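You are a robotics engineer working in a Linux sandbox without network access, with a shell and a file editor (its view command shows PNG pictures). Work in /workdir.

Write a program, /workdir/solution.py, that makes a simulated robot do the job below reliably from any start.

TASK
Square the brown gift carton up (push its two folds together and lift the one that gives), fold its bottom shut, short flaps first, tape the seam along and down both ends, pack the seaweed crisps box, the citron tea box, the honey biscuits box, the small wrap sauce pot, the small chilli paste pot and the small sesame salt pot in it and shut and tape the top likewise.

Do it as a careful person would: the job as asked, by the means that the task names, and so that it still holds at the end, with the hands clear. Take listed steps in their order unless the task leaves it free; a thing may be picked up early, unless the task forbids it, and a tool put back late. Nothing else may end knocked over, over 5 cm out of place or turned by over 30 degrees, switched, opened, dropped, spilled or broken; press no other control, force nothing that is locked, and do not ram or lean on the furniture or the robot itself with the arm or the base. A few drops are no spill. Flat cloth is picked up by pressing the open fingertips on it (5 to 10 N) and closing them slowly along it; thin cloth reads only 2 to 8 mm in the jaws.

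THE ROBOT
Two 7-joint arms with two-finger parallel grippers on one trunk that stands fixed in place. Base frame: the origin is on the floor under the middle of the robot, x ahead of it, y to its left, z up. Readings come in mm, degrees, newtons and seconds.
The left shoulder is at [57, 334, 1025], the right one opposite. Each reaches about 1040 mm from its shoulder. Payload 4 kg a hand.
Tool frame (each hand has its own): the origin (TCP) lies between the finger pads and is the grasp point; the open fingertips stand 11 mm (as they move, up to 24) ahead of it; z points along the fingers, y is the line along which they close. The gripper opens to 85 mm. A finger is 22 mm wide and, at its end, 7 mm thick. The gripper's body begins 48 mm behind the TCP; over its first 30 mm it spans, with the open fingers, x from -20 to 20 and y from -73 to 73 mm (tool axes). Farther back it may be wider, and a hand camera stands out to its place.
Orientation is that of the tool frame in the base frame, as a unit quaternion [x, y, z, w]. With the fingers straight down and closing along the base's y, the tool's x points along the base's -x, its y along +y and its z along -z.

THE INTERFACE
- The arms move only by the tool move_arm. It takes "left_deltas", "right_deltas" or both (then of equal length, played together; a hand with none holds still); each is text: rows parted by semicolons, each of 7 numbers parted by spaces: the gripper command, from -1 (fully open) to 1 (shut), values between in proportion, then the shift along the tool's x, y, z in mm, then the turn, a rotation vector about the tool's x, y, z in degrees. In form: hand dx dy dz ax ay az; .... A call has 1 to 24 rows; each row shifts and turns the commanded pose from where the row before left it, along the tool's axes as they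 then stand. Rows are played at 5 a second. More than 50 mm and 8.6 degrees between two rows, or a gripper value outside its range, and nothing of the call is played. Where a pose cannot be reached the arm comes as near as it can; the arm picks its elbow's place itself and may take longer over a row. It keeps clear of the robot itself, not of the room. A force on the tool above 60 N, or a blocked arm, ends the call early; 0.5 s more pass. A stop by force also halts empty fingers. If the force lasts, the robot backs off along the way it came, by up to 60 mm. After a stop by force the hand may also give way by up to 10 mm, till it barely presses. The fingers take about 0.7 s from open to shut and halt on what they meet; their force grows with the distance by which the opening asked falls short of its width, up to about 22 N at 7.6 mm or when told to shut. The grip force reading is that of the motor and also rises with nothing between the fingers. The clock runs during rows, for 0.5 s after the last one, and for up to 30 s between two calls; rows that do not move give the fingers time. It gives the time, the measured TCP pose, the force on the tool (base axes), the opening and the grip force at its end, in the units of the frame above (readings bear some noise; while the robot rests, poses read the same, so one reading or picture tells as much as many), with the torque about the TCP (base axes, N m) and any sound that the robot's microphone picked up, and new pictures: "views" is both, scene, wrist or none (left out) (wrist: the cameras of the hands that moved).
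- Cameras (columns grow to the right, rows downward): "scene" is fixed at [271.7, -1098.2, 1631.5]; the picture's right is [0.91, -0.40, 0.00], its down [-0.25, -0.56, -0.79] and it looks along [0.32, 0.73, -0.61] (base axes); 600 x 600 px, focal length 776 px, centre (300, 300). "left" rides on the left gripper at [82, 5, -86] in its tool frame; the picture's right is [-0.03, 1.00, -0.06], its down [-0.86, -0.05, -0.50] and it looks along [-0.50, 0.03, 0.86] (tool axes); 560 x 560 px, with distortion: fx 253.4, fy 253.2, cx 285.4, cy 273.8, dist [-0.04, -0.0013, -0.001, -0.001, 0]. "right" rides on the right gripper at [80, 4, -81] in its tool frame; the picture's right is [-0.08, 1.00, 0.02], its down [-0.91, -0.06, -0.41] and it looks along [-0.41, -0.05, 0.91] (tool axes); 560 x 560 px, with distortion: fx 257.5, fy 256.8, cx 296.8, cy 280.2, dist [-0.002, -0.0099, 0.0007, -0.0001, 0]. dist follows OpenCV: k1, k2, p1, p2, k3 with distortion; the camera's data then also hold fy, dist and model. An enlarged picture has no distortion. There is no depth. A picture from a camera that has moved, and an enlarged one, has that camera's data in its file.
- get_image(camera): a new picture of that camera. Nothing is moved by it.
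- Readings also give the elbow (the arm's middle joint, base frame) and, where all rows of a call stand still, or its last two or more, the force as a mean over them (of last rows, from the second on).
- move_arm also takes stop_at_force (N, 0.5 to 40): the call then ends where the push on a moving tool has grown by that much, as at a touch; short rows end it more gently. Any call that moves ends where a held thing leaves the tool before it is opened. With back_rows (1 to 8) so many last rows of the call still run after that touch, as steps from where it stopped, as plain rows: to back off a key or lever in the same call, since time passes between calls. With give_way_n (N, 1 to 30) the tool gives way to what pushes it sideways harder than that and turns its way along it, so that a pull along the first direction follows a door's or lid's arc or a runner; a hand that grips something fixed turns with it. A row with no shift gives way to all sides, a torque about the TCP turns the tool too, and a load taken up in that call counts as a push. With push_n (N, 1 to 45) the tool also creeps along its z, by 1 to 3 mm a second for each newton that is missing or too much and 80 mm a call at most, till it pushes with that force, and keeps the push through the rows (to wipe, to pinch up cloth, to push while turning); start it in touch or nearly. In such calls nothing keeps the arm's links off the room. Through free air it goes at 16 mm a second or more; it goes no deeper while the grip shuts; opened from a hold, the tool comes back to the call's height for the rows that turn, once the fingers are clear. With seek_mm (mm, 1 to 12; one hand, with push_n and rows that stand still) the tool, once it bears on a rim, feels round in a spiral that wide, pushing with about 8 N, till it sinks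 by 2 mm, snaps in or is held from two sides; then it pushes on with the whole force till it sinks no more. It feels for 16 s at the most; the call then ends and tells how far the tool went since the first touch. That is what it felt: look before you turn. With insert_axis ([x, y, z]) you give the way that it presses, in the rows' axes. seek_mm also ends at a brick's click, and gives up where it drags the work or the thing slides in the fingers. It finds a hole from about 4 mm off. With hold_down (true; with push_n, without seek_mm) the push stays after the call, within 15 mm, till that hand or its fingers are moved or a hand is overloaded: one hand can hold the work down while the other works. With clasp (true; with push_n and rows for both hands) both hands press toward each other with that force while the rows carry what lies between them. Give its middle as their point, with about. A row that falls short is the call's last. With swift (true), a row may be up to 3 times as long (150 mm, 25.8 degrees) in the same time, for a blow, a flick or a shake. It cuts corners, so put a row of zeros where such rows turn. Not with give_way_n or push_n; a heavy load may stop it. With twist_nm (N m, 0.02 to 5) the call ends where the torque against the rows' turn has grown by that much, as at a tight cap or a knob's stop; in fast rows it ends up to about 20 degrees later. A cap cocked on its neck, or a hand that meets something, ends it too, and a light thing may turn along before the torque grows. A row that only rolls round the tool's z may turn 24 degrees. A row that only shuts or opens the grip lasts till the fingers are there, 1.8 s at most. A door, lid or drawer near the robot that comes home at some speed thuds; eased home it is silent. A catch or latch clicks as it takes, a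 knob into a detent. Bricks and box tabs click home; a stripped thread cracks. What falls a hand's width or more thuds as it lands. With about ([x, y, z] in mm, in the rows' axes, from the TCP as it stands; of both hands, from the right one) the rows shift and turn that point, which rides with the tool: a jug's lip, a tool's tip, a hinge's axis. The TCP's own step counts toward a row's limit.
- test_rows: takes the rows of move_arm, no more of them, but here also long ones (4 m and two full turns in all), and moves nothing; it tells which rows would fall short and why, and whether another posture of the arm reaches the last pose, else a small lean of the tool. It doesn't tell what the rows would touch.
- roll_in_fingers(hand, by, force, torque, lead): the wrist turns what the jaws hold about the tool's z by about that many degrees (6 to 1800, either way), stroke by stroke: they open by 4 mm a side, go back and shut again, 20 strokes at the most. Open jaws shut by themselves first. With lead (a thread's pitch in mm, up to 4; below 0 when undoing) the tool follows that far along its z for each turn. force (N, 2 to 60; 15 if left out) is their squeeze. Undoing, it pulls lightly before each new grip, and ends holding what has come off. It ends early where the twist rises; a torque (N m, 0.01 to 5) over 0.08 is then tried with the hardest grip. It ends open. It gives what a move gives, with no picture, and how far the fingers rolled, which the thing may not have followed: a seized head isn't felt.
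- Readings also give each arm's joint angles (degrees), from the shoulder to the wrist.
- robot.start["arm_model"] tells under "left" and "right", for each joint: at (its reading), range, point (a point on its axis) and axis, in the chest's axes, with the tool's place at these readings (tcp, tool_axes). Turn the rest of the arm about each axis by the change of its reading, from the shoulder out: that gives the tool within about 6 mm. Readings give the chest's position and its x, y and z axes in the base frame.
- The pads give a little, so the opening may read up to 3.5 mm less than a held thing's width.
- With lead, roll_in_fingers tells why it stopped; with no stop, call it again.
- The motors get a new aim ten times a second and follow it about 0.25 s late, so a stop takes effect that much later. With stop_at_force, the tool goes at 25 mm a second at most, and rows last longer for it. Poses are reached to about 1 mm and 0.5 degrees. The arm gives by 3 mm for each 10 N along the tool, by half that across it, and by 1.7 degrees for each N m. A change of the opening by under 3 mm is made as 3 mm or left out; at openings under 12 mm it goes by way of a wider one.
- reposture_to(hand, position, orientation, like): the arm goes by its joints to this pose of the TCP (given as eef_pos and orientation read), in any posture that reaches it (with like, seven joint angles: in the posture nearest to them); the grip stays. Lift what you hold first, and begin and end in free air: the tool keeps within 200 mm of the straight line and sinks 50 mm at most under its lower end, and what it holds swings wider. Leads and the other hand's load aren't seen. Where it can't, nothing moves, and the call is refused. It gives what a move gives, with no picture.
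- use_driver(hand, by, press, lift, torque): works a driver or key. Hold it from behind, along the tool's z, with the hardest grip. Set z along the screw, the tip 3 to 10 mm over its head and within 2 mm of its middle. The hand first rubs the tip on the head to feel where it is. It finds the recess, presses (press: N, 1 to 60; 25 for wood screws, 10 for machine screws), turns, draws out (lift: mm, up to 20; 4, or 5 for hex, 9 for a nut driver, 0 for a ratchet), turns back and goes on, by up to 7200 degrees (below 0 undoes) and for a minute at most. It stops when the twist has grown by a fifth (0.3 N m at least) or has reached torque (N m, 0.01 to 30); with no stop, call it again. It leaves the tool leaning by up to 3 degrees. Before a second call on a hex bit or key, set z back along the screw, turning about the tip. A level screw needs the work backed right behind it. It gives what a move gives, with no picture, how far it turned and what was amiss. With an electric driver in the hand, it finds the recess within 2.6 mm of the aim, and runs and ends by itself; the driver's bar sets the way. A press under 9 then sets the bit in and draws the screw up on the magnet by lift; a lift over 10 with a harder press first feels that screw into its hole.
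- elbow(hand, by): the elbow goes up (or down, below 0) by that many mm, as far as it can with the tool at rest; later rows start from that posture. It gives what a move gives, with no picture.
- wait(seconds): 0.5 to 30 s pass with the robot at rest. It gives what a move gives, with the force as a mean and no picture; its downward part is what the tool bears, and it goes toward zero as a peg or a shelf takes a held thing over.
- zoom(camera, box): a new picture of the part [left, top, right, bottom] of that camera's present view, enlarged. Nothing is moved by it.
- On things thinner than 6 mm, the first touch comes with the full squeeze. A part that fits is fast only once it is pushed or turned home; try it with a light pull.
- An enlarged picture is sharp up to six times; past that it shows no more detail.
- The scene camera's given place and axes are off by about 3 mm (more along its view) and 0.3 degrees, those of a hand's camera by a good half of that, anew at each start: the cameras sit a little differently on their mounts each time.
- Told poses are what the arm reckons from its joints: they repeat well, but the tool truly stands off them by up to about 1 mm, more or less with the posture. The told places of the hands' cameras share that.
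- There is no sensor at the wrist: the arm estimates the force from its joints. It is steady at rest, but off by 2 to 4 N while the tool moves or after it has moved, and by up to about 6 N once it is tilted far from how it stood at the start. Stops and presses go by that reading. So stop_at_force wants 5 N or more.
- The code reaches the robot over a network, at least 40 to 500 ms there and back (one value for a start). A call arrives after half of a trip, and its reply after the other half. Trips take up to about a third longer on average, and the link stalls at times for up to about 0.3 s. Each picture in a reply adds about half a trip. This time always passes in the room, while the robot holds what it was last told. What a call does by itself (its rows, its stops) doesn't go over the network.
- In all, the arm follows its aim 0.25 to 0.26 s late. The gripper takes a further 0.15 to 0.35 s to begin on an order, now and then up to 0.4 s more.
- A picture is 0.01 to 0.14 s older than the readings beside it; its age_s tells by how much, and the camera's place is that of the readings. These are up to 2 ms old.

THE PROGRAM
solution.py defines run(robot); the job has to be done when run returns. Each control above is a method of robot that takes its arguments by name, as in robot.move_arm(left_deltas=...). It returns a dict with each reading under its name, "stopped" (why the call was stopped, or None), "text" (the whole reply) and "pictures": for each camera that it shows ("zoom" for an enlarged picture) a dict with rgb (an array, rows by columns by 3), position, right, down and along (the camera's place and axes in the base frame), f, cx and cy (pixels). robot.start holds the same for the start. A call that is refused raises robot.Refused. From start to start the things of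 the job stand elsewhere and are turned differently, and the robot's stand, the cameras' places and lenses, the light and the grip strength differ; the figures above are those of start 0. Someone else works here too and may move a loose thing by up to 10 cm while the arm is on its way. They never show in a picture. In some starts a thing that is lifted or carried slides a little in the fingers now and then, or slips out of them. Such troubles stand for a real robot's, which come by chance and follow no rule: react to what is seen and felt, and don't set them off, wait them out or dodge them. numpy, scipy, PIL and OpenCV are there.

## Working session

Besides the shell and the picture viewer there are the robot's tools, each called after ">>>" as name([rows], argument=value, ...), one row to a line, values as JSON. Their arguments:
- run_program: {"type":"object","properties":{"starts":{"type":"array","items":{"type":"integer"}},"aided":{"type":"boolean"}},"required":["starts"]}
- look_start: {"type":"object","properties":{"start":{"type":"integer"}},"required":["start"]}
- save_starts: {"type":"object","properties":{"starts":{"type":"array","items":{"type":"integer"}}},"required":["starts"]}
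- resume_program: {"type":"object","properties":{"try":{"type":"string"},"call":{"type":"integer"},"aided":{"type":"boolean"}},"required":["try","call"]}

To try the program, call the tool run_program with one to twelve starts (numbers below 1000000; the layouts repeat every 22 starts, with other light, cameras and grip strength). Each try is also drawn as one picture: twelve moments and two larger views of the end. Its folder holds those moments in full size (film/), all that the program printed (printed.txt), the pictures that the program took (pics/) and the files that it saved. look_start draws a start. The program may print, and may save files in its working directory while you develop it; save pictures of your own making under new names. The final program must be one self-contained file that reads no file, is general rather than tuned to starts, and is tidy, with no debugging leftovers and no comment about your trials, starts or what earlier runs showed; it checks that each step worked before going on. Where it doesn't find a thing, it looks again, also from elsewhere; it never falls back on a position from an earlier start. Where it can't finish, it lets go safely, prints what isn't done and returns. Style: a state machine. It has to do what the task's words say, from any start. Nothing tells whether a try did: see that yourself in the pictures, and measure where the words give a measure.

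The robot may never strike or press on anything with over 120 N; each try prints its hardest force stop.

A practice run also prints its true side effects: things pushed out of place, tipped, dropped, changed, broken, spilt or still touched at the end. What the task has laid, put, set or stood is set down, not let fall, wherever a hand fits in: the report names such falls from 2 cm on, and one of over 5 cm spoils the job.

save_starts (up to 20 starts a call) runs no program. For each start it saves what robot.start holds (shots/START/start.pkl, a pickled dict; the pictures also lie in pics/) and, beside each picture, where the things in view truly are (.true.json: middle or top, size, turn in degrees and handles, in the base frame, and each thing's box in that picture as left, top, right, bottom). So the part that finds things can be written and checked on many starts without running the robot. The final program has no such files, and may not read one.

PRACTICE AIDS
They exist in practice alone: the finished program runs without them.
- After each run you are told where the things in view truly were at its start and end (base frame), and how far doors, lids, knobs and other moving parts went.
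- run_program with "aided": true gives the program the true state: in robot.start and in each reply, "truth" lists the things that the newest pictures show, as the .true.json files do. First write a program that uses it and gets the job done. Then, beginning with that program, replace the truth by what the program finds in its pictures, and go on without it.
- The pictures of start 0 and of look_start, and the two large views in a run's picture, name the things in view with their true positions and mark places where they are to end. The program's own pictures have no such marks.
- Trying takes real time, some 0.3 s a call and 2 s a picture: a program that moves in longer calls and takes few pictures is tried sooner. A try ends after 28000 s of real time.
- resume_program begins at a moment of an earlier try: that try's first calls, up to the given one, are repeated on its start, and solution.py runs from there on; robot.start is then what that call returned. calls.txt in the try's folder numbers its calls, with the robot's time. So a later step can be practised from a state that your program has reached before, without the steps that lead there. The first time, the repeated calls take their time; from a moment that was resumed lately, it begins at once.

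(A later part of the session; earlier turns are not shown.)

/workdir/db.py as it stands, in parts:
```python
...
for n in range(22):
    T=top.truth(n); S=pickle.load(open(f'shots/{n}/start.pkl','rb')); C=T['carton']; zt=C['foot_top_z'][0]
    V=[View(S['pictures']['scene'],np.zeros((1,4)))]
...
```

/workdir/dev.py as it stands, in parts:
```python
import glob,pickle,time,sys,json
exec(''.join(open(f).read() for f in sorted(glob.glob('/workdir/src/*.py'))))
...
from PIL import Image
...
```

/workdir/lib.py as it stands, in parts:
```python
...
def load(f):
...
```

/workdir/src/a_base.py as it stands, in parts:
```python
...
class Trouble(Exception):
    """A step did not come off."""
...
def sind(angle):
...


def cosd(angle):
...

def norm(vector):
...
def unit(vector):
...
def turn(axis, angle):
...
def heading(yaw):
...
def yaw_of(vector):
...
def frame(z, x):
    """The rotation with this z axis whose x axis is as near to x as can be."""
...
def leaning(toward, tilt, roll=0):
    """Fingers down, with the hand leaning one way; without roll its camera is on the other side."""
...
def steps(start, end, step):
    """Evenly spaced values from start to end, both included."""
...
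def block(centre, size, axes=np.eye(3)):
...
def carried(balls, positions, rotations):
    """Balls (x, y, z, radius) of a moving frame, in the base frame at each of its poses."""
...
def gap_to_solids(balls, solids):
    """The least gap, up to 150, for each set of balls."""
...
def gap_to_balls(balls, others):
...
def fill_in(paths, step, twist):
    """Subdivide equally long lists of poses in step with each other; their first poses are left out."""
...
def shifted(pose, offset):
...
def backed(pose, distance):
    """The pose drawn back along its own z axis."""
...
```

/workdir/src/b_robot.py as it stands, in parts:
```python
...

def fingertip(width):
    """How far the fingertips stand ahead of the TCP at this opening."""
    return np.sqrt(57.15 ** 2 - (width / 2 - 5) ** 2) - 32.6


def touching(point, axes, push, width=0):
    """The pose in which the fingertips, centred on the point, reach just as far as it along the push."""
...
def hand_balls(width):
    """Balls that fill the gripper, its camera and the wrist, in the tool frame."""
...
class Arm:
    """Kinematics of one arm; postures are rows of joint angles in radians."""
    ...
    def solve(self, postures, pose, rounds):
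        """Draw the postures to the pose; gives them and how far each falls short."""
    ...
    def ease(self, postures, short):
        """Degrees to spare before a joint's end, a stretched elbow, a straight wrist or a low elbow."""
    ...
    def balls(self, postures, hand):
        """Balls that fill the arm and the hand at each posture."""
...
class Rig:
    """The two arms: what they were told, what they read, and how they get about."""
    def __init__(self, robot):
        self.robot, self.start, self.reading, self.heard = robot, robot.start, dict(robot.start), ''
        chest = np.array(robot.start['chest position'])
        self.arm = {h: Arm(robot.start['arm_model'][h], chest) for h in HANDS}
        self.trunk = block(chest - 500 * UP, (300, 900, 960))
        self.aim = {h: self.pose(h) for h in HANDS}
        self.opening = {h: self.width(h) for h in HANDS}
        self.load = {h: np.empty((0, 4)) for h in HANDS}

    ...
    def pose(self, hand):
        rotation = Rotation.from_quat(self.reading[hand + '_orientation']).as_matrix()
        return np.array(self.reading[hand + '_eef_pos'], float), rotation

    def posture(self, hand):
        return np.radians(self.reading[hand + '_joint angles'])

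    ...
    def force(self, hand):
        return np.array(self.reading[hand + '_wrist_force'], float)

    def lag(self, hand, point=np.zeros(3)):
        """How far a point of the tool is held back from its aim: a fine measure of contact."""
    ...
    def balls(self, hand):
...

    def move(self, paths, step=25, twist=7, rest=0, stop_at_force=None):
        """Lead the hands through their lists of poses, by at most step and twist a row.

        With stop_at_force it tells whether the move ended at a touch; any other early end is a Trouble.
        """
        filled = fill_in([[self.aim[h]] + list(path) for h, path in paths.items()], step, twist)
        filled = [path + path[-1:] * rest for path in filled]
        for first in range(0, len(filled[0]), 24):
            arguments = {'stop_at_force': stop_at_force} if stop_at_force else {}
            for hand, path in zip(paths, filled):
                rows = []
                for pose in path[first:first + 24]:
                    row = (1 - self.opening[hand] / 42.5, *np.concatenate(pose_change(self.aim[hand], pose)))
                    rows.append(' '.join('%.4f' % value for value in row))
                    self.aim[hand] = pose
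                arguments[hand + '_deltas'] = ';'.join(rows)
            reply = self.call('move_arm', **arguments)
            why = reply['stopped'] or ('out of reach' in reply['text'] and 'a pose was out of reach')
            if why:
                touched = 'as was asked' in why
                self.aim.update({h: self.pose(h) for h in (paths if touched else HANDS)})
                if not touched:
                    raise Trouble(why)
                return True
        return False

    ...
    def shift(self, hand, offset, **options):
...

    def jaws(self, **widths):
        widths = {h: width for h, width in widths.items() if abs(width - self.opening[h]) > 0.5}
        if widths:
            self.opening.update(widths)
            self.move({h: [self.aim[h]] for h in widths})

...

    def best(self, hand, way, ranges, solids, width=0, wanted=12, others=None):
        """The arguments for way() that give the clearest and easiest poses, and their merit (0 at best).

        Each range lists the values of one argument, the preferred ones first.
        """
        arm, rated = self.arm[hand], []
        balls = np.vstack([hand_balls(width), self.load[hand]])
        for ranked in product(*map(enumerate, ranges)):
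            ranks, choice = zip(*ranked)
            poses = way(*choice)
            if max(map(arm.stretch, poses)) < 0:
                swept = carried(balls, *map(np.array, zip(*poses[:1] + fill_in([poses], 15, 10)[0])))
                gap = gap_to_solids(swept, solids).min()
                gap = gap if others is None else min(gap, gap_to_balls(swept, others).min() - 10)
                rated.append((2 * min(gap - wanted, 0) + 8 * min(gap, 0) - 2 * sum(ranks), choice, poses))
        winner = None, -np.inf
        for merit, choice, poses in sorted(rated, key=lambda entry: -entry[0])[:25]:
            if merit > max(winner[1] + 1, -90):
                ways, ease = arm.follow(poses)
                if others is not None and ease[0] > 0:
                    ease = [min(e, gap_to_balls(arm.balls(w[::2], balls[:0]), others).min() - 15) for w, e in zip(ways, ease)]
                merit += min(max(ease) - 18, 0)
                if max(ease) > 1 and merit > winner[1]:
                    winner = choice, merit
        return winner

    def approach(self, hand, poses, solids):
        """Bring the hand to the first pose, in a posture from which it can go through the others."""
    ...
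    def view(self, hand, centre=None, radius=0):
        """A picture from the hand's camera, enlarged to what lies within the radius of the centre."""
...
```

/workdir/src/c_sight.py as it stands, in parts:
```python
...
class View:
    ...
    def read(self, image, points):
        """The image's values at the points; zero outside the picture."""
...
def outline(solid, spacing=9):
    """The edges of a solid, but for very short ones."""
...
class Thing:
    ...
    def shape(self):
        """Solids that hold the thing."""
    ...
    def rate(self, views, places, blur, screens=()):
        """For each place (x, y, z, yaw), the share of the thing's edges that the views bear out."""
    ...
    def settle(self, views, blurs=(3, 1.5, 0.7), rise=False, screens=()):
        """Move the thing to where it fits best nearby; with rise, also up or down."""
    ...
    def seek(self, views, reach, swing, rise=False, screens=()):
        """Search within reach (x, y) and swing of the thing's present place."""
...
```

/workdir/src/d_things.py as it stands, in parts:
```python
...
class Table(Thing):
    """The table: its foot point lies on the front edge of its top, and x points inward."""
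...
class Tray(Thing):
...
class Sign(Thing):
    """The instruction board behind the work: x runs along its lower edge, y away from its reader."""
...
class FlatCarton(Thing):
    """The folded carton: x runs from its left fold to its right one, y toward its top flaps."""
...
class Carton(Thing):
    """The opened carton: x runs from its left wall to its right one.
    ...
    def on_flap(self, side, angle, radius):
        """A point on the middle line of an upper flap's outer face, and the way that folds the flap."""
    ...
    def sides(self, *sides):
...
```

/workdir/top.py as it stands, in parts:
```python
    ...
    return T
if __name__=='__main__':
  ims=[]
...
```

View /workdir/v/a.png

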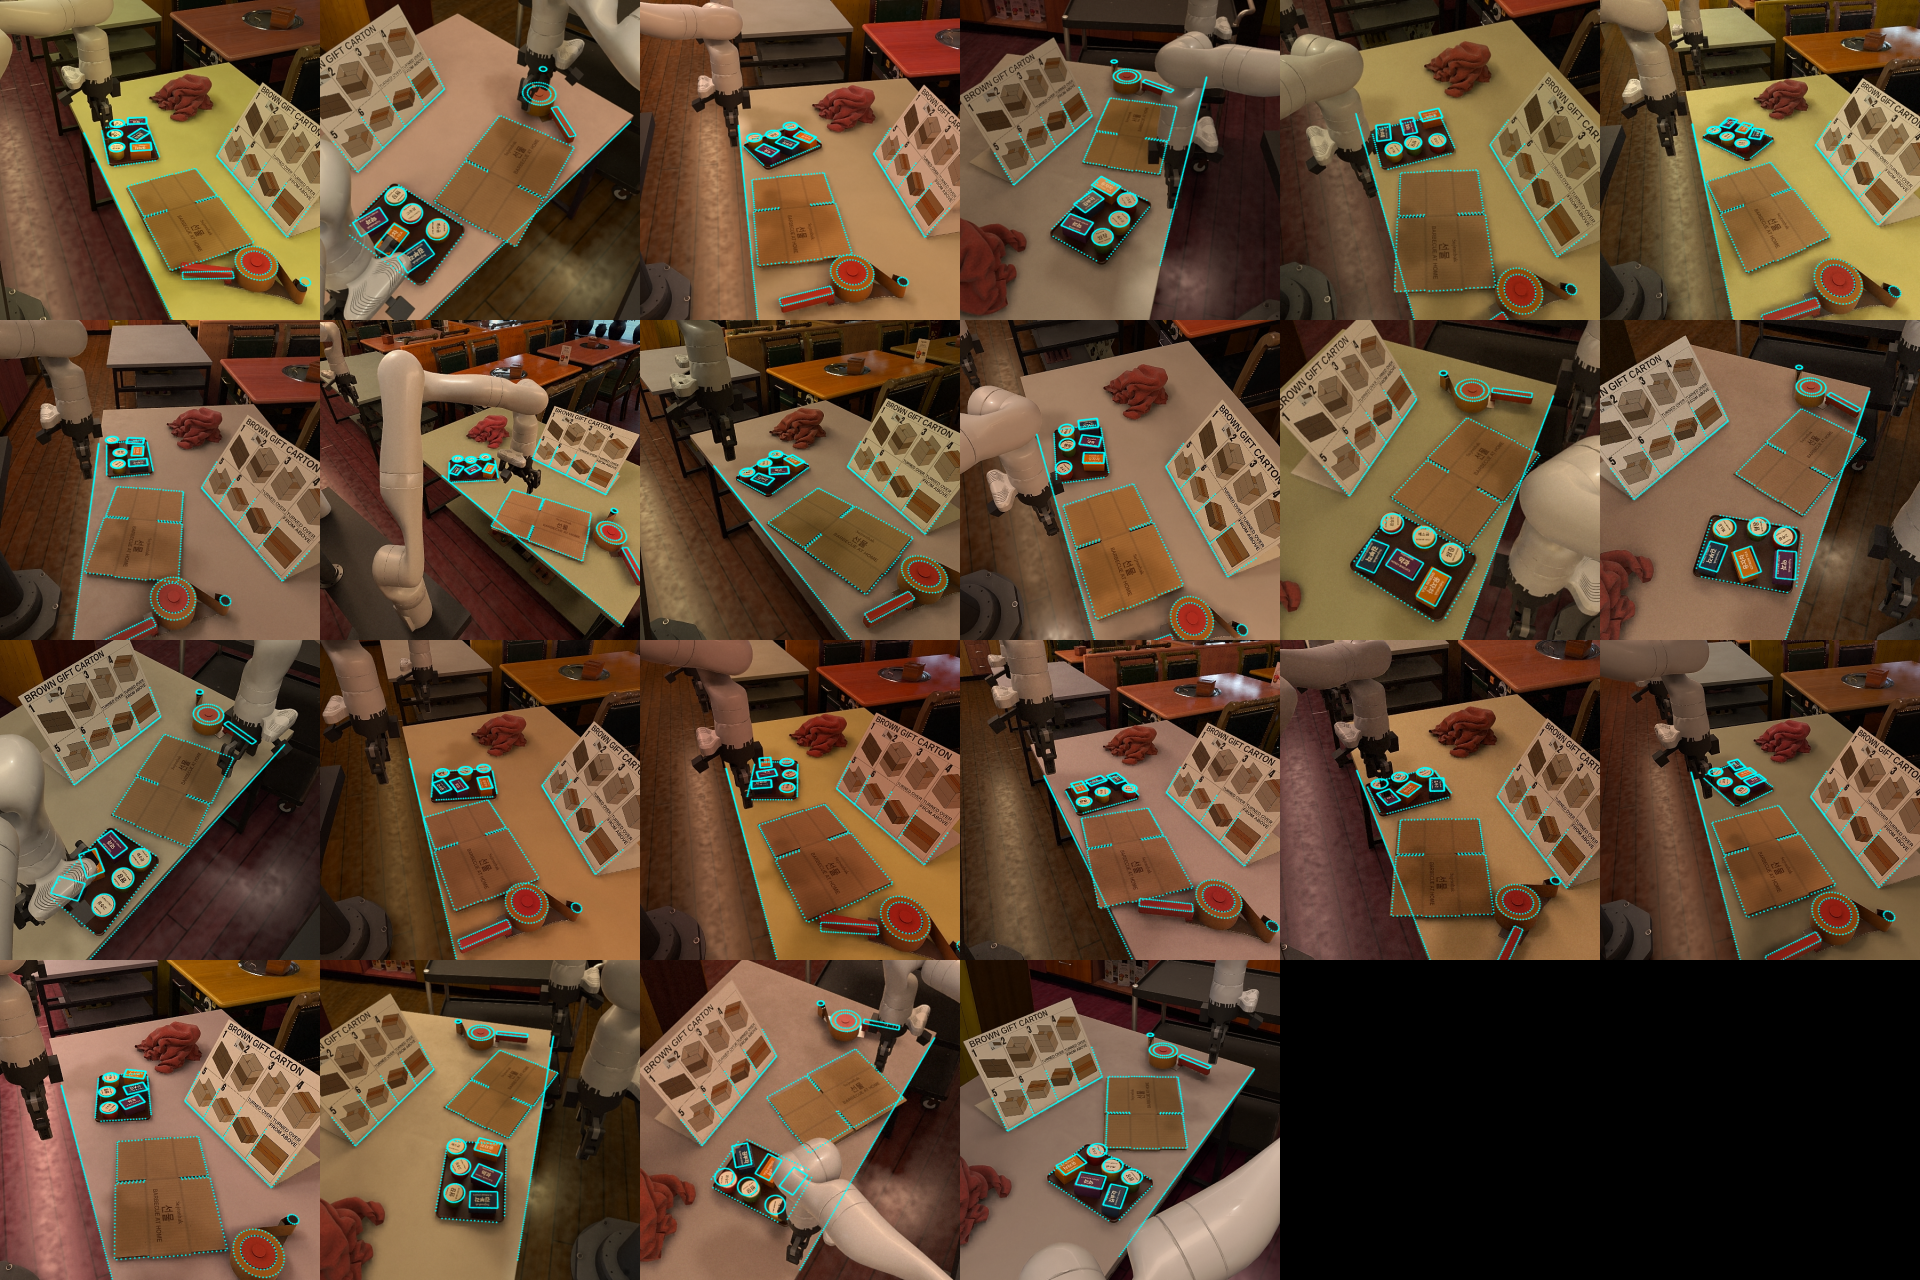

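```bash
cd /workdir; cat > src/e_bench.py <<'E'
# ---------------------------------------------------------------- the bench

def places_round(thing, reach, step, yaws):
    """Rows of (x, y, z, yaw) round a thing."""
    span = steps(-reach, reach, step)
    return np.array(list(product(thing.foot[0] + span, thing.foot[1] + span, thing.foot[2:], yaws)))


def at_places(balls, places):
    return carried(np.array(balls, float), places[:, :3], Rotation.from_rotvec(np.radians(places[:, 3:]) * UP).as_matrix())


def moved(thing, foot, yaw):
    thing = deepcopy(thing)
    thing.foot, thing.yaw = np.array(foot, float), yaw
    return thing


class Bench:
    """What stands on the table, and the ways of looking at it and reaching for it."""

    def __init__(self, robot):
        self.rig = Rig(robot)
        self.table = self.sign = self.tray = self.gun = self.carton = None
        self.goods, self.packed, self.held = [], [], {}

    def things(self):
        things = [self.table, self.sign, self.tray, self.gun, self.carton] + self.goods
        return [thing for thing in things if thing and thing not in self.held.values()]

    def solids(self, *but):
        return [solid for thing in self.things() if thing not in but for solid in thing.solids()]

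    def inward(self, points):
        """How far the points lie inside the table's front edge."""
        return (points[..., :3] - self.table.foot) @ self.table.axes[:, 0]

    def strain(self, hand, wrists, places):
        """How far the worst of these places of the wrist lies beyond an easy reach."""
        wrists = at_places(np.column_stack([wrists, np.zeros(len(wrists))]), places)[..., :3]
        return np.maximum(norm(wrists - self.rig.arm[hand].shoulder).max(1) - 680, 0)

    def homeward(self, hand, point, swing=0):
        return heading(yaw_of(self.rig.arm[hand].shoulder - point) + swing)

    def plan(self, hand, way, ranges, solids, **options):
        choice, merit = self.rig.best(hand, way, ranges, solids, **options)
        if merit < WORST_MERIT:
            raise Trouble('the %s hand has no room or reach for its work' % hand)
        return choice

    def reach(self, hand, poses, width=None, alone=True):
        """Bring the hand to the first of the poses; alone, the other hand makes way for it."""
        rig, other = self.rig, OTHER[hand]
        if alone and gap_to_balls(rig.swept(hand, poses), rig.balls(other)) < 70:
            self.park(other)
        if width is not None:
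            rig.jaws(**{hand: width})
        rig.approach(hand, poses, self.solids())

    def park(self, hand):
        rest = self.rig.arm[hand].shoulder + (380, -190 * SIDE[hand], 60), leaning(-X, 15)
        self.rig.approach(hand, [rest, rest], self.solids())

    def gaze(self, hand, point, radius, distance=380, swing=0, slants=(20, 35, 50, 5), alone=True):
        """Go and take a picture of what lies round the point."""
        def way(slant, more):
            toward = self.homeward(hand, point, swing + more)
            axes = leaning(toward, slant + 14)
            return [(point + distance * (UP * cosd(slant) + toward * sind(slant)) - axes @ EYE, axes)] * 2

        others = None if alone else self.rig.balls(OTHER[hand])
        choice = self.plan(hand, way, (slants, (0, 20, -20, 40, -40)), self.solids(), width=85, wanted=35, others=others)
        self.reach(hand, way(*choice), 85, alone)
        return self.rig.view(hand, point, radius)

    def screens(self, thing):
        """Solids that may hide the thing."""
        return self.carton.screens() if isinstance(thing, (Box, Pot, Gun)) else []

    def locate(self, guesses, hand='right'):
        """Look for a thing that may have been moved; of several guesses at it, gives the one that fits best."""
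        views, first = [], guesses[0]
        for swing, reach in ((0, 110), (35, 160), (-35, 220)):
            views.append(self.gaze(hand, first.middle(), first.RADIUS + reach - 50, swing=swing))
            found = deepcopy(guesses)
            for thing in found:
                thing.seek(views, reach, thing.SWING * len(views), screens=self.screens(thing))
                thing.refine(views)
            thing = max(found, key=lambda thing: thing.score)
            if thing.score > thing.SURE:
                return thing
        raise Trouble('the %s is not to be found' % first.NAME)

    def confirm(self, thing, *hands):
        """A last look from close by: corrects the thing's place, unless it has been moved."""
        views = [self.rig.view(hand, thing.middle(), thing.RADIUS) for hand in hands]
        seen = deepcopy(thing)
        seen.seek(views, thing.RADIUS / 2, min(thing.SWING, 12), screens=self.screens(thing))
        if seen.score < thing.SURE or norm(seen.foot - thing.foot) > 12 or abs(seen.yaw - thing.yaw) > 8:
            raise Trouble('the %s is not where it was' % thing.NAME)
        thing.foot, thing.yaw = seen.foot, seen.yaw

    def find_goods(self, views, kind, count, centre, reach, taken=()):
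        """The best matches for goods of one kind, on the tray or beside it."""
        probe, found = kind(centre, 0), []
        places = places_round(probe, reach, 5, np.unique(steps(-kind.SWING, kind.SWING, 10)))
        places[:, 2] = self.floor(places)
        scores = probe.rate(views, places, probe.BLUR)
        for _ in range(count + 5):
            for other in list(taken) + found:
                scores[norm(places[:, :2] - other.foot[:2]) < (40 if other.score > other.SURE else 12)] = -9
            place = places[scores.argmax()]
            found.append(kind(place[:3], place[3]))
            found[-1].settle(views, screens=self.screens(probe))
        return sorted((good for good in found if good.score > good.SURE), key=lambda good: -good.score)[:count]

    def floor(self, points):
        """The height at which a thing stands at each point."""
        on_tray = (np.abs((points[..., :3] - self.tray.foot) @ self.tray.axes)[..., :2] < (90, 125)).all(-1)
        return self.table.foot[2] + 4 * on_tray

    def take(self, hand, thing, width):
        """Shut the fingers on the thing, which then counts as part of the hand."""
        self.rig.jaws(**{hand: 0})
        if abs(self.rig.width(hand) - width) > 6:
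            self.rig.jaws(**{hand: min(85, max(width, self.rig.width(hand)) + 12)})
            raise Trouble('the %s is not properly between the fingers' % thing.NAME)
        position, axes = self.rig.aim[hand]
        self.held[hand] = thing
        self.rig.load[hand] = carried(thing.balls(), axes.T @ (thing.foot - position), axes.T @ thing.axes)

    def release(self, hand, width):
        self.rig.jaws(**{hand: width})
        self.rig.load[hand] = np.empty((0, 4))
        self.held.pop(hand, None)


E
cat > src/f_job.py <<'E'
# ---------------------------------------------------------------- the job

def fold_pose(flat, hand, lean, gap=0):
    """Shut fingers with one corner at the crease of a fold; pushed flat, the fold would only jam."""
    out, away = SIDE[hand] * flat.axes[:, 0], flat.axes[:, 1]
    slope, height = FOLD_CONTACT[hand]
    axes = frame((-UP * cosd(slope) - out * sind(slope)) * cosd(lean) + away * sind(lean), out * cosd(slope) - UP * sind(slope))
    corner = axes @ (-11, -7 * np.sign(axes[2, 1]), fingertip(0))
    return flat.at(SIDE[hand] * (185 + gap), 0, height) - corner, axes


def swung(flat, corner, radius=160):
    """How far a point of the right wall's outer face lies from the flat right fold when the carton is opened."""
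    proud = CARD * min(1, corner / 60)
    return flat.axes @ (radius * cosd(corner) + proud * sind(corner) - 160, 0, radius * sind(corner) - proud * cosd(corner) - 5.6)


class Job(Bench):
    """The states of the work. Each gives the name of the next one."""

    def __init__(self, robot):
        super().__init__(robot)
        self.guesses, self.grip, self.taped = [], None, 0

    # ---- looking

    def survey(self):
        rig, views = self.rig, []
        unknown = [block((900, 0, 440), (1100, 3000, 880)), block((1100, 0, 900), (660, 3000, 300))]
        for hand, across in (('right', -560), ('right', -290), ('left', 200), ('left', -20)):
            axes = leaning(unit(self.homeward(hand, np.array([560, across, 0])) - X), 27)
            pose = np.array([570, across, 1150]) - axes @ EYE, axes
            rig.approach(hand, [pose, pose], unknown)
            views.append(rig.view(hand))
        flat = FlatCarton((650, -280, 740), -95)
        flat.seek(views, (150, 320), 45, rise=True)
        _, y, z = flat.foot
        self.table, self.sign = Table((490, y, z), 0), Sign((880, y, z), -90)
        self.tray, self.gun, self.carton = Tray((680, y + 380, z), 0), Gun((700, y - 280, z), 0), flat
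        for thing, reach, swing in ((self.table, (110, 0), 20), (self.sign, (130, 220), 45), (self.tray, 170, 90), (self.gun, 170, 70)):
            thing.seek(views, reach, swing)
        for thing in self.things():
            if thing.score < thing.SURE:
                raise Trouble('the %s is not to be found' % thing.NAME)
        views, self.goods = [self.gaze('left', self.tray.at(0, 0, 40), 170)], []
        for kind in (Pot, Box):
            self.goods += self.find_goods(views, kind, 3, self.tray.foot, 130, self.goods)
        if len(self.goods) < 6:
            raise Trouble('not all goods are to be found')
        return 'make_room'

    def inspect(self):
        """See how the carton stands, and go on with what is due."""
        carton = self.carton = self.locate(self.guesses + [self.carton])
        self.guesses = []
        if isinstance(carton, FlatCarton):
            return 'make_room'
        if carton.lying:
            return 'square_up' if carton.angle['corner'] < 79 else 'roll_over'
        if self.taped and not carton.floored:
            return 'roll_over'
        return 'pack' if carton.floored and self.goods else 'fold_short_flaps'

    # ---- squaring up

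    def make_room(self):
        """Slide the flat carton to where both hands can get at its folds."""
        rig, flat = self.rig, self.carton
        places = places_round(flat, 80, 10, flat.yaw + steps(-30, 30, 5))
        change = places - np.append(flat.foot, flat.yaw)
        solids, rim = self.solids(flat, self.table), outline(flat.shape()[0], 25)[::2, :4] * (1, 1, 1, 0)
        merit = -norm(change * (0.04, 0.04, 0, 0.1)) - 6 * change.any(1) - 0.5 * np.maximum(np.abs(places[:, 3] + 88) - 14, 0)
        merit += np.minimum(self.inward(at_places([(-185, 0, 0, 0), (0, -40, 0, 0), (185, 0, 0, 0)], places)).min(1) - 85, 0)
        for share in (0.5, 1):
            merit += 3 * np.minimum(gap_to_solids(at_places(rim, places - (1 - share) * change), solids) - 8, 0)
        for hand in HANDS:
            merits = []
            for lean in FOLD_LEANS:
                pose = fold_pose(FlatCarton((0, 0, 0), 0), hand, lean, FOLD_GAP)
                gap = gap_to_solids(at_places(carried(hand_balls(0), *pose), places), solids)
                merits.append(2 * np.minimum(gap - 9, 0) - 0.4 * self.strain(hand, [backed(pose, 310)[0]], places))
            merit += np.max(merits, 0)
        change = change[merit.argmax()]
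        if not change.any():
            return 'open_up'

        def way(tilt, swing):
            axes = leaning(self.homeward('right', flat.foot, swing), tilt)
            ends = [touching(flat.at(0, 0, 12) + share * change[:3], turn(UP, share * change[3]) @ axes, -UP, 85) for share in (0, 1)]
            return [shifted(ends[0], 130 * UP), *ends, shifted(ends[1], 60 * UP)]

        choice = self.plan('right', way, ((15, 30), (0, 30, -30)), solids, width=85)
        self.reach('right', way(*choice), 85)
        self.confirm(flat, 'right')
        _, start, end, off = way(*choice)
        rig.go('right', shifted(start, 6 * UP))
        rig.bear('right', -UP, 4)
        rig.go('right', shifted(end, rig.aim['right'][0] - start[0]), step=6, twist=2, rest=2)
        rig.go('right', off, step=10)
        return 'inspect'

    def open_up(self):
        """Push the two folds together, and lift the right one as it gives."""
        rig, flat = self.rig, self.carton

        def way(hand, lean):
            poses = [shifted(fold_pose(flat, hand, lean, FOLD_GAP), height * UP) for height in (90, 14)]
            for corner in (2, 4, 6, 8, 11, 14, 18, 22, *range(27, 73, 5)):
                squeeze = np.interp(corner, (2, 8, 22, 40), (21, 21, 9, 4))
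                drift = 0.5 * (160 - 160 * cosd(corner)) * flat.axes[:, 0]
                poses.append(shifted(fold_pose(flat, hand, lean, -squeeze), drift + (hand == 'right') * swung(flat, corner)))
            return poses

        leans, solids = {}, self.solids(flat, self.table)
        for hand in HANDS[::-1]:
            leans[hand] = self.plan(hand, way, ((hand,), FOLD_LEANS), solids, wanted=8)[1]
            self.reach(hand, way(hand, leans[hand]), 0, alone=hand == 'right')
        self.confirm(flat, *HANDS)
        paths, errors = {hand: way(hand, leans[hand]) for hand in HANDS}, {}
        rig.move({hand: paths[hand][1:2] for hand in HANDS}, step=15)
        for hand, (slope, height) in FOLD_CONTACT.items():
            sunk = paths[hand][1][0][2] - rig.touch(hand, -35 * UP)[0][2]
            errors[hand] = 14 + height - 22 * sind(slope) - sunk
            paths[hand] = [shifted(pose, errors[hand] * UP) for pose in paths[hand]]
            rig.go(hand, shifted(paths[hand][1], -13.5 * UP))
        if abs(errors['left'] - errors['right']) > 4.5:
            raise Trouble('a hand came down on something else than the table')
        for thing in self.things():
            thing.foot = thing.foot + np.mean(list(errors.values())) * UP
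        self.guesses = [Carton(flat.at(-25 + 80 * cosd(38), 0, 0), flat.yaw, 38)]
        rig.move({hand: paths[hand][2:10] for hand in HANDS}, step=3)
        rig.move({hand: paths[hand][10:] for hand in HANDS}, step=8, rest=10)
        back = [shifted(paths['right'][-1], swung(flat, corner) - swung(flat, 72)) for corner in range(67, 26, -5)]
        rig.go('right', *back, shifted(back[-1], 12 * flat.axes[:, 0]), shifted(back[-1], 12 * flat.axes[:, 0] + 90 * UP), step=12)
        rig.shift('left', -12 * flat.axes[:, 0])
        rig.shift('left', 110 * UP)
        return 'inspect'

    def square_up(self):
        """The creases spring back by half, so pin the carton by its lowest flap and bend them far past square."""
        rig, carton = self.rig, self.carton
        first = max(carton.angle['corner'], 25)

        def pin(tilt, swing, roll):
            toward = heading(carton.yaw - 90 + swing)
            pose = touching(carton.at(40 - 80 * cosd(carton.angle['corner']), -116, CARD), leaning(toward, tilt, roll), -UP)
            return [shifted(pose, 90 * toward + 60 * UP), shifted(pose, 35 * toward + 14 * UP), shifted(pose, 8 * UP), pose]

        def pushed(lean, corner):
            flat = FlatCarton(carton.at(80 - 80 * cosd(carton.angle['corner']), 0, 0), carton.yaw)
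            return shifted(fold_pose(flat, 'right', lean), swung(flat, corner, 146))

        def push(lean):
            start = shifted(pushed(lean, first), 25 * carton.axes[:, 0])
            return [shifted(start, 90 * UP), start] + [pushed(lean, corner) for corner in steps(first + 5, 141, 6)]

        lean, = self.plan('right', push, (FOLD_LEANS,), self.solids(carton))
        self.reach('right', push(lean), 0)
        choice = self.plan('left', pin, ((50, 56, 44), (0, -15, -30), (270, 90)), self.solids(carton, self.table),
                           others=rig.swept('right', push(lean)))
        self.reach('left', pin(*choice), 0, alone=False)
        self.confirm(carton, *HANDS)
        rig.go('left', *pin(*choice)[1:3], step=15)
        rig.bear('left', -UP, 6)
        self.guesses = [Carton(carton.at(80 * (cosd(86) - cosd(carton.angle['corner'])), 0, 0), carton.yaw, 86)]
        swing_back = [pushed(lean, corner) for corner in steps(135, 66, 6)]
        rig.go('right', *push(lean)[1:], step=16, rest=5)
        rig.go('right', *swing_back, *swing_back[::-1], pushed(lean, 142), step=16, rest=10)
        rig.go('right', *swing_back, shifted(swing_back[-1], 80 * UP), step=16)
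        rig.go('left', *pin(*choice)[2::-1], step=15)
        return 'inspect'

    # ---- turning the carton

    def work_site(self):
        """A place near the carton with room all round, which both arms reach well."""
        places = places_round(self.carton, 90, 10, steps(-105, -65, 5))
        halo = [(x, y, 62, 36) for x in (-172, 172) for y in (-50, 0, 40)]
        halo += [(x, y, z, 10) for x in (-108, -54, 0, 54, 108) for y, z in ((-126, 10), (126, 10), (160, 130))]
        merit = np.minimum(gap_to_solids(at_places(halo, places), self.solids(self.carton, self.table)) - 20, 0)
        merit += 2 * np.minimum(self.inward(at_places([(-108, -84, 0, 0), (108, -84, 0, 0)], places)).min(1) - 35, 0)
        merit -= 0.4 * self.strain('left', [(-370, 30, 300), (-300, 0, 420)], places)
        merit -= 0.4 * self.strain('right', [(370, 30, 300), (-400, -280, 220), (-80, 0, 520)], places)
        merit -= norm((places - np.append(self.carton.foot, self.carton.yaw)) * (0.02, 0.02, 0, 0.05))
        return places[merit.argmax()]

    def roll_over(self):
        """Clasp the carton between the hands and give it a quarter turn, the side toward the robot going up."""
        rig, before, site = self.rig, self.carton, self.work_site()
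        after = Carton(site[:3], site[3], before.angle['corner'] if before.lying else 90, not before.lying, bool(self.taped))

        def clasp(hand, rise, cone, lean, rolled, lift, gap):
            share = rolled / 90
            middle = before.foot + share * (after.foot - before.foot)
            middle[2] += before.height() * cosd(rolled) + after.height() * sind(rolled) + lift
            body = turn(UP, before.yaw + share * (after.yaw - before.yaw)) @ turn(X, -rolled)
            toward = turn(X, -lean) @ -Y
            tool = frame(-SIDE[hand] * X * cosd(cone) - toward * sind(cone), toward)
            return middle + body @ ((SIDE[hand] * (108.5 + gap), 0, rise) - tool @ (11, 0, fingertip(30))), body @ tool

        def way(*choice):
            stages = [(0, 70, 45), (0, 0, 14), (0, 0, -8), *[(rolled, 22, -8) for rolled in range(0, 91, 10)],
                      (90, 0, -8), (90, 0, 12), (90, 70, 35)]
            return [clasp(*choice, *stage) for stage in stages]

        plans = []
        for rise in (0, 16):
            ranges = (rise,), (35, 42, 49), (15, 5, 25, -5)
            plans.append([rig.best(hand, way, ((hand,), *ranges), self.solids(before), 30) for hand in HANDS])
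            if min(merit for _, merit in plans[-1]) > -12:
                break
        plan = max(plans, key=lambda plan: plan[0][1] + plan[1][1])
        if min(merit for _, merit in plan) < WORST_MERIT:
            raise Trouble('the hands have no room or reach to turn the carton')
        for choice, _ in plan[::-1]:
            self.reach(choice[0], way(*choice), 30, alone=choice[0] == 'right')
        self.confirm(before, *HANDS)
        self.guesses = [after]
        for part, step in ((slice(1, 2), 15), (slice(2, 3), 4), (slice(3, -3), 10), (slice(-3, -1), 4), (slice(-1, None), 15)):
            rig.move({choice[0]: way(*choice)[part] for choice, _ in plan}, step=step, twist=4)
        return 'inspect'

    # ---- folding the flaps

    def fold_short_flaps(self):
        """Each hand folds one; the open right hand ends with a finger on each and keeps them down."""
        rig, carton = self.rig, self.carton
        angles = (*range(0, 91, 9),)

        def left(tilt, swing, roll):
            axes, poses = leaning(heading(carton.yaw + 180 + swing), tilt, roll), []
            for angle in angles:
                point, push = carton.on_flap('left', angle, 42)
                poses.append(touching(point - 22 * carton.axes[:, 1], axes, push))
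            return [shifted(poses[0], 70 * UP - 70 * carton.axes[:, 0]), shifted(poses[0], -16 * carton.axes[:, 0])] + poses

        def right(tilt, roll):
            axes, poses = leaning(-carton.axes[:, 1], tilt, roll), []
            corner = axes @ (-11 * np.sign(axes[2, 0]), 0, fingertip(85)) + 42.5 * carton.axes[:, 0]
            for angle in angles:
                poses.append((carton.on_flap('right', angle, 55)[0] - 30 * carton.axes[:, 1] - corner, axes))
            return [shifted(poses[0], 100 * UP + 20 * carton.axes[:, 0]), shifted(poses[0], 20 * carton.axes[:, 0])] + poses

        solids = self.solids(carton) + carton.sides(*LONG_FLAPS)
        right_choice = self.plan('right', right, ((12, 20, 5), (0, 180)), solids, width=85)
        self.reach('right', right(*right_choice), 85)
        left_choice = self.plan('left', left, ((62, 70, 54), (0, 12, 24), (0, 180, 90, 270)), solids + carton.sides('left')[:1],
                                others=rig.swept('right', right(*right_choice)[-2:]))
        self.reach('left', left(*left_choice), 0, alone=False)
        self.confirm(carton, *HANDS)
        paths = {'left': left(*left_choice), 'right': right(*right_choice)}
        rig.move({hand: paths[hand][1:2] for hand in HANDS})
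        rig.move({hand: paths[hand][2:8] for hand in HANDS}, step=9)
        for hand in HANDS:
            rig.go(hand, *paths[hand][8:], step=9)
        carton.angle.update(left=90, right=90)
        rig.shift('left', 50 * UP - 90 * carton.axes[:, 0])
        return 'fold_long_flaps'

    def push_long_flap(self, hand, side, along, ranges):
        rig, carton = self.rig, self.carton

        def way(tilt, azimuth, roll):
            axes, poses = leaning(heading(carton.yaw + azimuth), tilt, roll), []
            for angle in (-18, *range(0, 91, 9)):
                point, push = carton.on_flap(side, angle, 60)
                poses.append(touching(point + along * carton.axes[:, 0], axes, push))
            return [shifted(poses[0], 60 * UP)] + poses

        choice = self.plan(hand, way, ranges, self.solids(carton), others=rig.balls(OTHER[hand]))
        self.reach(hand, way(*choice), 0, alone=False)
        rig.go(hand, *way(*choice)[1:], step=10)
        rig.bear(hand, -UP, 6)
        carton.angle[side] = 90

    def fold_long_flaps(self):
        """The left hand folds the far one, the right hand the near one; then the left hand holds both."""
        rig, carton = self.rig, self.carton
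        self.push_long_flap('left', 'far', -75, ((52, 60, 44, 68), (180, 192, 168, 204), (180, 0)))
        rig.go('right', backed(rig.aim['right'], 130))
        self.push_long_flap('right', 'near', 10, ((25, 35, 15), (300, 270, 330), (0, 180)))

        def straddle(tilt, swing, roll):
            pose = touching(carton.top(-72), leaning(heading(carton.yaw + 180 + swing), tilt, roll), -UP, 85)
            return [shifted(pose, 85 * UP), shifted(pose, 3 * UP)]

        rig.go('left', *[shifted(rig.aim['left'], 60 * (1 - sind(a)) * carton.axes[:, 1] + 60 * cosd(a) * UP) for a in (75, 60, 45, 30)], step=10)
        rig.shift('left', 40 * UP)
        choice = self.plan('left', straddle, ((42, 50, 34, 58), (0, 12, 24), (180, 0)), self.solids(carton), width=85, others=rig.balls('right'))
        carton.angle['far'] = 40
        self.reach('left', straddle(*choice), 85, alone=False)
        rig.go('left', straddle(*choice)[1], step=8)
        rig.bear('left', -UP, 10)
        carton.angle['far'] = 90
        rig.shift('right', 70 * UP)
        return 'take_gun'

    # ---- taping

    def gun_pose(self, along, height, lean, grip=None):
        """The hand's pose that puts the roller's middle over the seam; lean swings the handle to the left."""
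        position, axes = grip or self.grip
        gun = self.carton.axes @ np.column_stack([(sind(lean), 0, -cosd(lean)), (cosd(lean), 0, sind(lean)), -Y])
        return self.carton.top(along, 0, height) + gun @ (position - Gun.ROLLER), gun @ axes

    def take_gun(self):
        rig = self.rig

        def grip(tilt):
            return Gun.GRIP + 8 * UP, leaning(-X, tilt)

        def way(tilt):
            pose = self.gun.at(*grip(tilt)[0]), self.gun.axes @ grip(tilt)[1]
            return [shifted(pose, 130 * UP), pose]

        def taping(tilt):
            return [self.gun_pose(*stage, grip(tilt)) for stage in TAPE_WAY]

        merits = {tilt: rig.best('right', way, ((tilt,),), self.solids(self.gun, self.table), 50)[1] - rank * 4 +
                  rig.best('right', taping, ((tilt,),), self.solids(self.gun), 22)[1] for rank, tilt in enumerate((25, 35, 15, 5))}
        tilt = max(merits, key=merits.get)
        self.reach('right', way(tilt), 50, alone=False)
        self.confirm(self.gun, 'right')
        rig.go('right', way(tilt)[1], step=15)
        self.take('right', self.gun, 22)
        self.grip = grip(tilt)
        rig.go('right', way(tilt)[0], step=10)
        return 'tape'

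    def tape(self):
        """Up the right wall, along the seam and down the left wall; the left hand steadies the carton."""
        rig, carton = self.rig, self.carton
        right, wall, top = carton.axes[:, 0], 108.5 + Gun.ROLLER_RADIUS, Gun.ROLLER_RADIUS
        roller = self.grip[1].T @ (Gun.ROLLER - self.grip[0])

        def roll(start, end, push, depth):
            """Press the roller on at the start, and roll it to the end."""
            start, end = self.gun_pose(*start), self.gun_pose(*end)
            rig.go('right', shifted(start, -8 * push), step=12, twist=5)
            rig.go('right', start, step=4)
            rig.bear('right', push, depth, roller)
            rig.go('right', shifted(end, rig.aim['right'][0] - start[0]), step=4)

        self.reach('right', [self.gun_pose(*stage) for stage in TAPE_WAY], alone=False)
        rig.go('right', self.gun_pose(wall + 25, -38, -56))
        roll((wall, -38, -56), (wall, -7, -56), -right, 6)
        rig.go('right', self.gun_pose(wall + 6, -7, -56), self.gun_pose(wall + 3, top + 6, -30), step=8, twist=5)
        roll((99, top, 5), (-20, top, 5), -UP, 5)
        rig.shift('left', 60 * UP - 20 * right, step=10)
        self.park('left')
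        rig.shift('right', -75 * right, step=4)
        rig.go('right', self.gun_pose(-95, top + 8, 5), self.gun_pose(-wall - 6, top + 8, 45), self.gun_pose(-wall - 8, -7, 80), step=8, twist=5)

        def steady(along, across, tilt, swing, roll):
            pose = touching(carton.top(along, across), leaning(self.homeward('left', carton.foot, swing), tilt, roll), -UP, 30)
            return [shifted(pose, 70 * UP), shifted(pose, 3 * UP)]

        ranges = (20, 55, -15), (-20, -50), (35, 45, 25, 55), (0, 20, -20, 40), (0, 180)
        choice = self.plan('left', steady, ranges, self.solids(carton), width=30, wanted=25, others=rig.balls('right'))
        self.reach('left', steady(*choice), 30, alone=False)
        rig.go('left', steady(*choice)[1], step=10)
        rig.bear('left', -UP, 9)
        roll((-wall, -7, 80), (-wall, -38, 80), right, 6)
        rig.go('right', self.gun_pose(-wall - 3, -38, 80), step=4)
        rig.go('left', steady(*choice)[0], step=10)
        self.park('left')
        rig.go('right', self.gun_pose(-wall - 3, -50, 55), self.gun_pose(-wall - 3, -50, 30), self.gun_pose(-wall - 60, -40, 30), step=6, twist=3)
        rig.go('right', self.gun_pose(*TAPE_WAY[-1]))
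        self.taped += 1
        return 'stow_gun'

    def stow_gun(self):
        rig = self.rig
        pose = self.gun.at(*self.grip[0]), self.gun.axes @ self.grip[1]
        self.reach('right', [shifted(pose, 110 * UP), pose], alone=False)
        rig.go('right', shifted(pose, 25 * UP), step=12)
        rig.touch('right', -40 * UP)
        self.release('right', 50)
        rig.shift('right', 110 * UP, step=15)
        return 'inspect' if self.taped < 2 else 'finish'

    # ---- packing

    def handling(self, hand, good, width, azimuths, tilt, lift, but):
        """The best way down to the good with this grip, as a function, and its merit."""
        def way(azimuth):
            pose = good.at(0, 0, 31), good.axes @ leaning(heading(azimuth), tilt)
            return [shifted(pose, lift * UP), pose]

        solids = self.solids(but, self.table)
        choice, merit = self.rig.best(hand, way, (azimuths,), solids, width + 11, wanted=7, fussy=0)
        return lambda: way(*choice), merit

    def transfer_plan(self, hand, good, start, end, lift):
        """Merit, width, way to the start and way to the end of the best grip for moving the good."""
        plans = [(-np.inf,)]
        for (rank, tilt), (width, azimuths) in product(enumerate((10, -12, 18, 0, 30, -20, 40)), good.GRIPS):
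            if max(plan[0] for plan in plans) < -5 - rank:
                put, merit = self.handling(hand, end, width, azimuths, tilt, lift, good)
                if merit > WORST_MERIT:
                    fetch, more = self.handling(hand, start, width, azimuths, tilt, 80, good)
                    plans.append((merit + more - rank, width, fetch, put))
        return max(plans, key=lambda plan: plan[0])

    def relay_spots(self, good):
        """Free places on the table between the two arms, the most promising first."""
        places = places_round(self.carton, 330, 15, (0,))
        gap = gap_to_solids(at_places([(0, 0, 20, 45), (0, 0, 125, 80)], places), self.solids(self.table, good))
        merit = np.minimum(gap - 25, 0) + 2 * np.minimum(self.inward(places) - 60, 0)
        for hand, easy in (('left', 760), ('right', 660)):
            merit -= 0.3 * np.maximum(norm(places[:, :2] - self.rig.arm[hand].shoulder[:2]) - easy, 0)
        for _ in range(4):
            foot = places[merit.argmax(), :3]
            merit[norm(places[:, :3] - foot) < 40] = -np.inf
            for swing in (0, -35, 35, 90) if good.SWING else (0,):
                yield moved(good, foot, yaw_of(self.homeward('right', foot)) + 90 + swing)

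    def pack(self):
        """The pots go in first and the boxes on top of them; what neither hand can bring alone is passed on over the table."""
        layer, index = divmod(len(self.packed), 3)
        kind, spacing = ((Pot, 58), (Box, 53))[layer]
        slot = kind(self.carton.at((-1, 1, 0)[index] * spacing, 0, 2 * CARD + layer * Pot.HEIGHT), self.carton.yaw + 90)
        lift = 190 - layer * Pot.HEIGHT
        goods = sorted((good for good in self.goods if isinstance(good, kind)), key=lambda good: good.foot[1])

        def plans():
            for good in goods:
                for hand in HANDS[::-1]:
                    yield *self.transfer_plan(hand, good, good, slot, lift), hand, good, slot
                for spot in self.relay_spots(good):
                    onward = self.transfer_plan('right', good, spot, slot, lift)[0]
                    if onward > WORST_MERIT:
                        merit, *rest = self.transfer_plan('left', good, good, spot, 80)
                        yield min(merit, onward - 3), *rest, 'left', good, spot

        best = (-np.inf,)
        for tried, plan in enumerate(plans()):
            best = max(best, plan, key=lambda plan: plan[0])
            if best[0] > -14 - 2 * tried:
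                break
        if best[0] < WORST_MERIT:
            raise Trouble('the hands have no room or reach for the next %s' % kind.NAME)
        self.transfer(*best[1:])
        if best[-1] is slot:
            self.goods.remove(best[-2])
            self.packed.append(slot)
        return 'pack' if self.goods else 'inspect'

    def transfer(self, width, fetch, put, hand, good, end):
        rig = self.rig
        self.reach(hand, fetch(), min(85, width + 13))
        self.confirm(good, hand)
        rig.go(hand, fetch()[1], step=12)
        self.take(hand, good, width)
        rig.go(hand, fetch()[0], step=15)
        self.reach(hand, put())
        rig.go(hand, shifted(put()[1], 9 * UP), step=15)
        rig.touch(hand, -22 * UP)
        self.release(hand, width + 8)
        good.foot, good.yaw = end.foot, end.yaw
        rig.go(hand, put()[0], step=15)

    def finish(self):
        for hand in HANDS:
            self.park(hand)
        return None


E
python3 - <<'E'
s=open('src/b_robot.py').read()
s=s.replace("def best(self, hand, way, ranges, solids, width=0, wanted=12, others=None):","def best(self, hand, way, ranges, solids, width=0, wanted=12, others=None, fussy=2):").replace("- 2 * sum(ranks)","- fussy * sum(ranks)")
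s=s.replace('''    def jaws(self''','''    def bear(self, hand, push, depth, point=np.zeros(3)):
        """Push on till the tool is held back by that depth, which takes one or two newtons a millimetre."""
        for _ in range(7):
            missing = depth + self.lag(hand, point) @ push
            if abs(missing) < 1:
                return
            self.shift(hand, missing * push, step=3)
        raise Trouble('the %s hand finds nothing to press on' % hand)

    def jaws(self''')
s=s.replace('''    def move(self, paths''','''    def swept(self, hand, poses):
        """Balls that fill the hand all along the poses."""
        along = poses[:1] + fill_in([poses], 40, 20)[0]
        return carried(self.hand(hand), *map(np.array, zip(*along))).reshape(-1, 4)

    def move(self, paths''')
s=s.replace('''def fingertip(''','''EYE = np.array([81, 4, -83])
WORST_MERIT = -70


def fingertip(''')
open('src/b_robot.py','w').write(s)
s=open('src/f_job.py').read()
s=s.replace('''def fold_pose(''','''FOLD_CONTACT = {'left': (9, 3.7), 'right': (20, 9.3)}
FOLD_LEANS, FOLD_GAP = (20, 32, 44), 7
TAPE_WAY = ((175, 30, -56), (120, -38, -56), (120, 15, -30), (100, 12, 5), (-95, 12, 5), (-125, 15, 45),
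            (-120, -38, 80), (-125, -50, 30), (-190, 60, 30))


def fold_pose(''',1)
open('src/f_job.py','w').write(s)
E
cat > dry.py <<'E'
# kinematic dry run of the whole job on the 22 layouts
from dev import *
import dev,traceback
D=pickle.load(open('db.pkl','rb'))
class Fake:
    class Refused(Exception): pass
    def __init__(s,n):
        s.start=pickle.load(open(f'shots/{n}/start.pkl','rb')); c=np.array(s.start['chest position'])
        s.arm={h:Arm(s.start['arm_model'][h],c) for h in HANDS}; s.q={h:np.radians(s.start[h+'_joint angles'])[None] for h in HANDS}
        s.p={h:(np.array(s.start[h+'_eef_pos']),Rotation.from_quat(s.start[h+'_orientation']).as_matrix()) for h in HANDS}; s.w=dict(left=85,right=85); s.n=Counter(); s.floor=dict(left=0,right=0); s.gap=999; s.ease=99
    def rep(s,text=''):
        r=dict(stopped=None,text=text)
        for h in HANDS: r.update({h+'_eef_pos':s.p[h][0],h+'_orientation':Rotation.from_matrix(s.p[h][1]).as_quat(),h+'_joint angles':np.degrees(s.q[h][0]),h+'_width':max(s.w[h],s.floor[h]),h+'_wrist_force':[0,0,0]})
        return r
    def move_arm(s,**k):
        s.n['move']+=1; R={h:np.array([r.split() for r in k[h+'_deltas'].split(';')],float) for h in HANDS if h+'_deltas' in k}
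        for i in range(len(list(R.values())[0])):
            for h in R:
                r=R[h][i]; p,A=s.p[h]; s.p[h]=(p+A@r[1:4],A@Rotation.from_rotvec(np.radians(r[4:])).as_matrix()); s.w[h]=(1-r[0])*42.5
                if s.w[h]>1: s.floor[h]=0
                s.q[h],e=s.arm[h].solve(s.q[h],s.p[h],8); s.ease=min(s.ease,s.arm[h].ease(s.q[h],e)[0])
            B=[s.arm[h].balls(s.q[h],np.vstack([hand_balls(max(s.w[h],s.floor[h])),s.job.rig.load[h]]))[0] for h in HANDS]; s.gap=min(s.gap,gap_to_balls(*B))
        return s.rep()
    def reposture_to(s,hand,position,like,orientation):
        s.n['repo']+=1; s.p[hand]=(np.array(position),Rotation.from_quat(orientation).as_matrix()); s.q[hand]=np.radians(like)[None]; return s.rep()
    def wait(s,seconds): return s.rep()
Rig.bear=lambda s,*a:None
def touch(s,hand,offset,force=7):
    d=norm(offset); s.shift(hand,unit(offset)*{35:14.5,40:25,22:9}.get(round(d),d/2)); return s.pose(hand)
Rig.touch=touch; Rig.view=lambda s,*a:None
class Dry(Job):
    def confirm(s,*a): pass
    def locate(s,g,hand='right'): s.gaze(hand,g[0].middle(),200); return g[0]
    def take(s,h,t,w): s.rig.robot.floor[h]=w; super().take(h,t,w)
    def transfer(s,w,f,p,h,g,e):
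        notes.append('%s w%d t%.0f'%(h[0],w,np.degrees(np.arcsin(f()[0][1][2,0])))); super().transfer(w,f,p,h,g,e)
if len(glob.glob('drystubs.py')): exec(open('drystubs.py').read())
_best=Rig.best; notes=[]
def best(s,hand,way,*a,**k):
    c,m=_best(s,hand,way,*a,**k)
    if m<LIM and state not in('pack',) and sys._getframe(1).f_code.co_name!='take_gun': notes.append('%s.%s%s=%.0f'%(hand[0],way.__name__,str(c).replace(' ','').replace("'%s',"%hand,''),m))
    return c,m
Rig.best=best; LIM=-20
def go(n):
    global state
    f=Fake(n); j=f.job=Dry(f); j.__dict__.update(deepcopy(D[n])); state='make_room'; out=[]; t0=time.time()
    for i in range(60):
        notes.clear(); f.gap=999; f.ease=99; t=time.time()
        try:
            nxt=getattr(j,state)()
            if state=='make_room' and nxt=='inspect':
                c=j.guesses[0]; notes.append('%s %.0f'%((c.foot-j.carton.foot)[:2],c.yaw-j.carton.yaw))
        except Trouble as e: notes.append('TROUBLE %s @%s'%(e,[x.name+str(x.lineno) for x in traceback.extract_tb(e.__traceback__)][1:])); nxt=None
        if f.gap<20: notes.append('armgap %.0f'%f.gap)
        if f.ease<4: notes.append('ease %.0f'%f.ease)
        if time.time()-t>12: notes.append('%.0fs'%(time.time()-t))
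        if notes: out.append((state[:9]+': ' if state!='pack' else '')+' '.join(notes))
        state=nxt
        if not state or state==STOP: break
    print(n,'%.0fs'%(time.time()-t0),dict(f.n),j.carton.foot[:2],round(j.carton.yaw),' | '.join(out),flush=True)
STOP=None
if __name__=='__main__':
    from multiprocessing import Pool
    if sys.argv[1:] and not sys.argv[-1].isdigit(): STOP=sys.argv.pop()
    Pool(2).map(go,[int(a) for a in sys.argv[1:]] or range(22),1)
E
sed -i "s/        _, start, end, off = way(\*choice)/        _, start, end, off = way(*choice)\n        self.guesses = [moved(flat, flat.foot + change[:3], flat.yaw + change[3])]/" src/f_job.py
export OMP_NUM_THREADS=1 OPENBLAS_NUM_THREADS=1; time python3 dry.py 5 7 13 20
```

```text
multiprocessing.pool.RemoteTraceback: 
"""
Traceback (most recent call last):
  File "/workdir/dry.py", line 50, in go
    nxt=getattr(j,state)()
  File "<string>", line 1020, in make_room
  File "<string>", line 526, in outline
numpy.exceptions.AxisError: axis 1 is out of bounds for array of dimension 1
"""

The above exception was the direct cause of the following exception:

Traceback (most recent call last):
  File "/workdir/dry.py", line 65, in <module>
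    Pool(2).map(go,[int(a) for a in sys.argv[1:]] or range(22),1)
    ~~~~~~~~~~~^^^^^^^^^^^^^^^^^^^^^^^^^^^^^^^^^^^^^^^^^^^^^^^^^^
numpy.exceptions.AxisError: axis 1 is out of bounds for array of dimension 1

real	0m0.436s
user	0m0.314s
sys	0m0.064s
```

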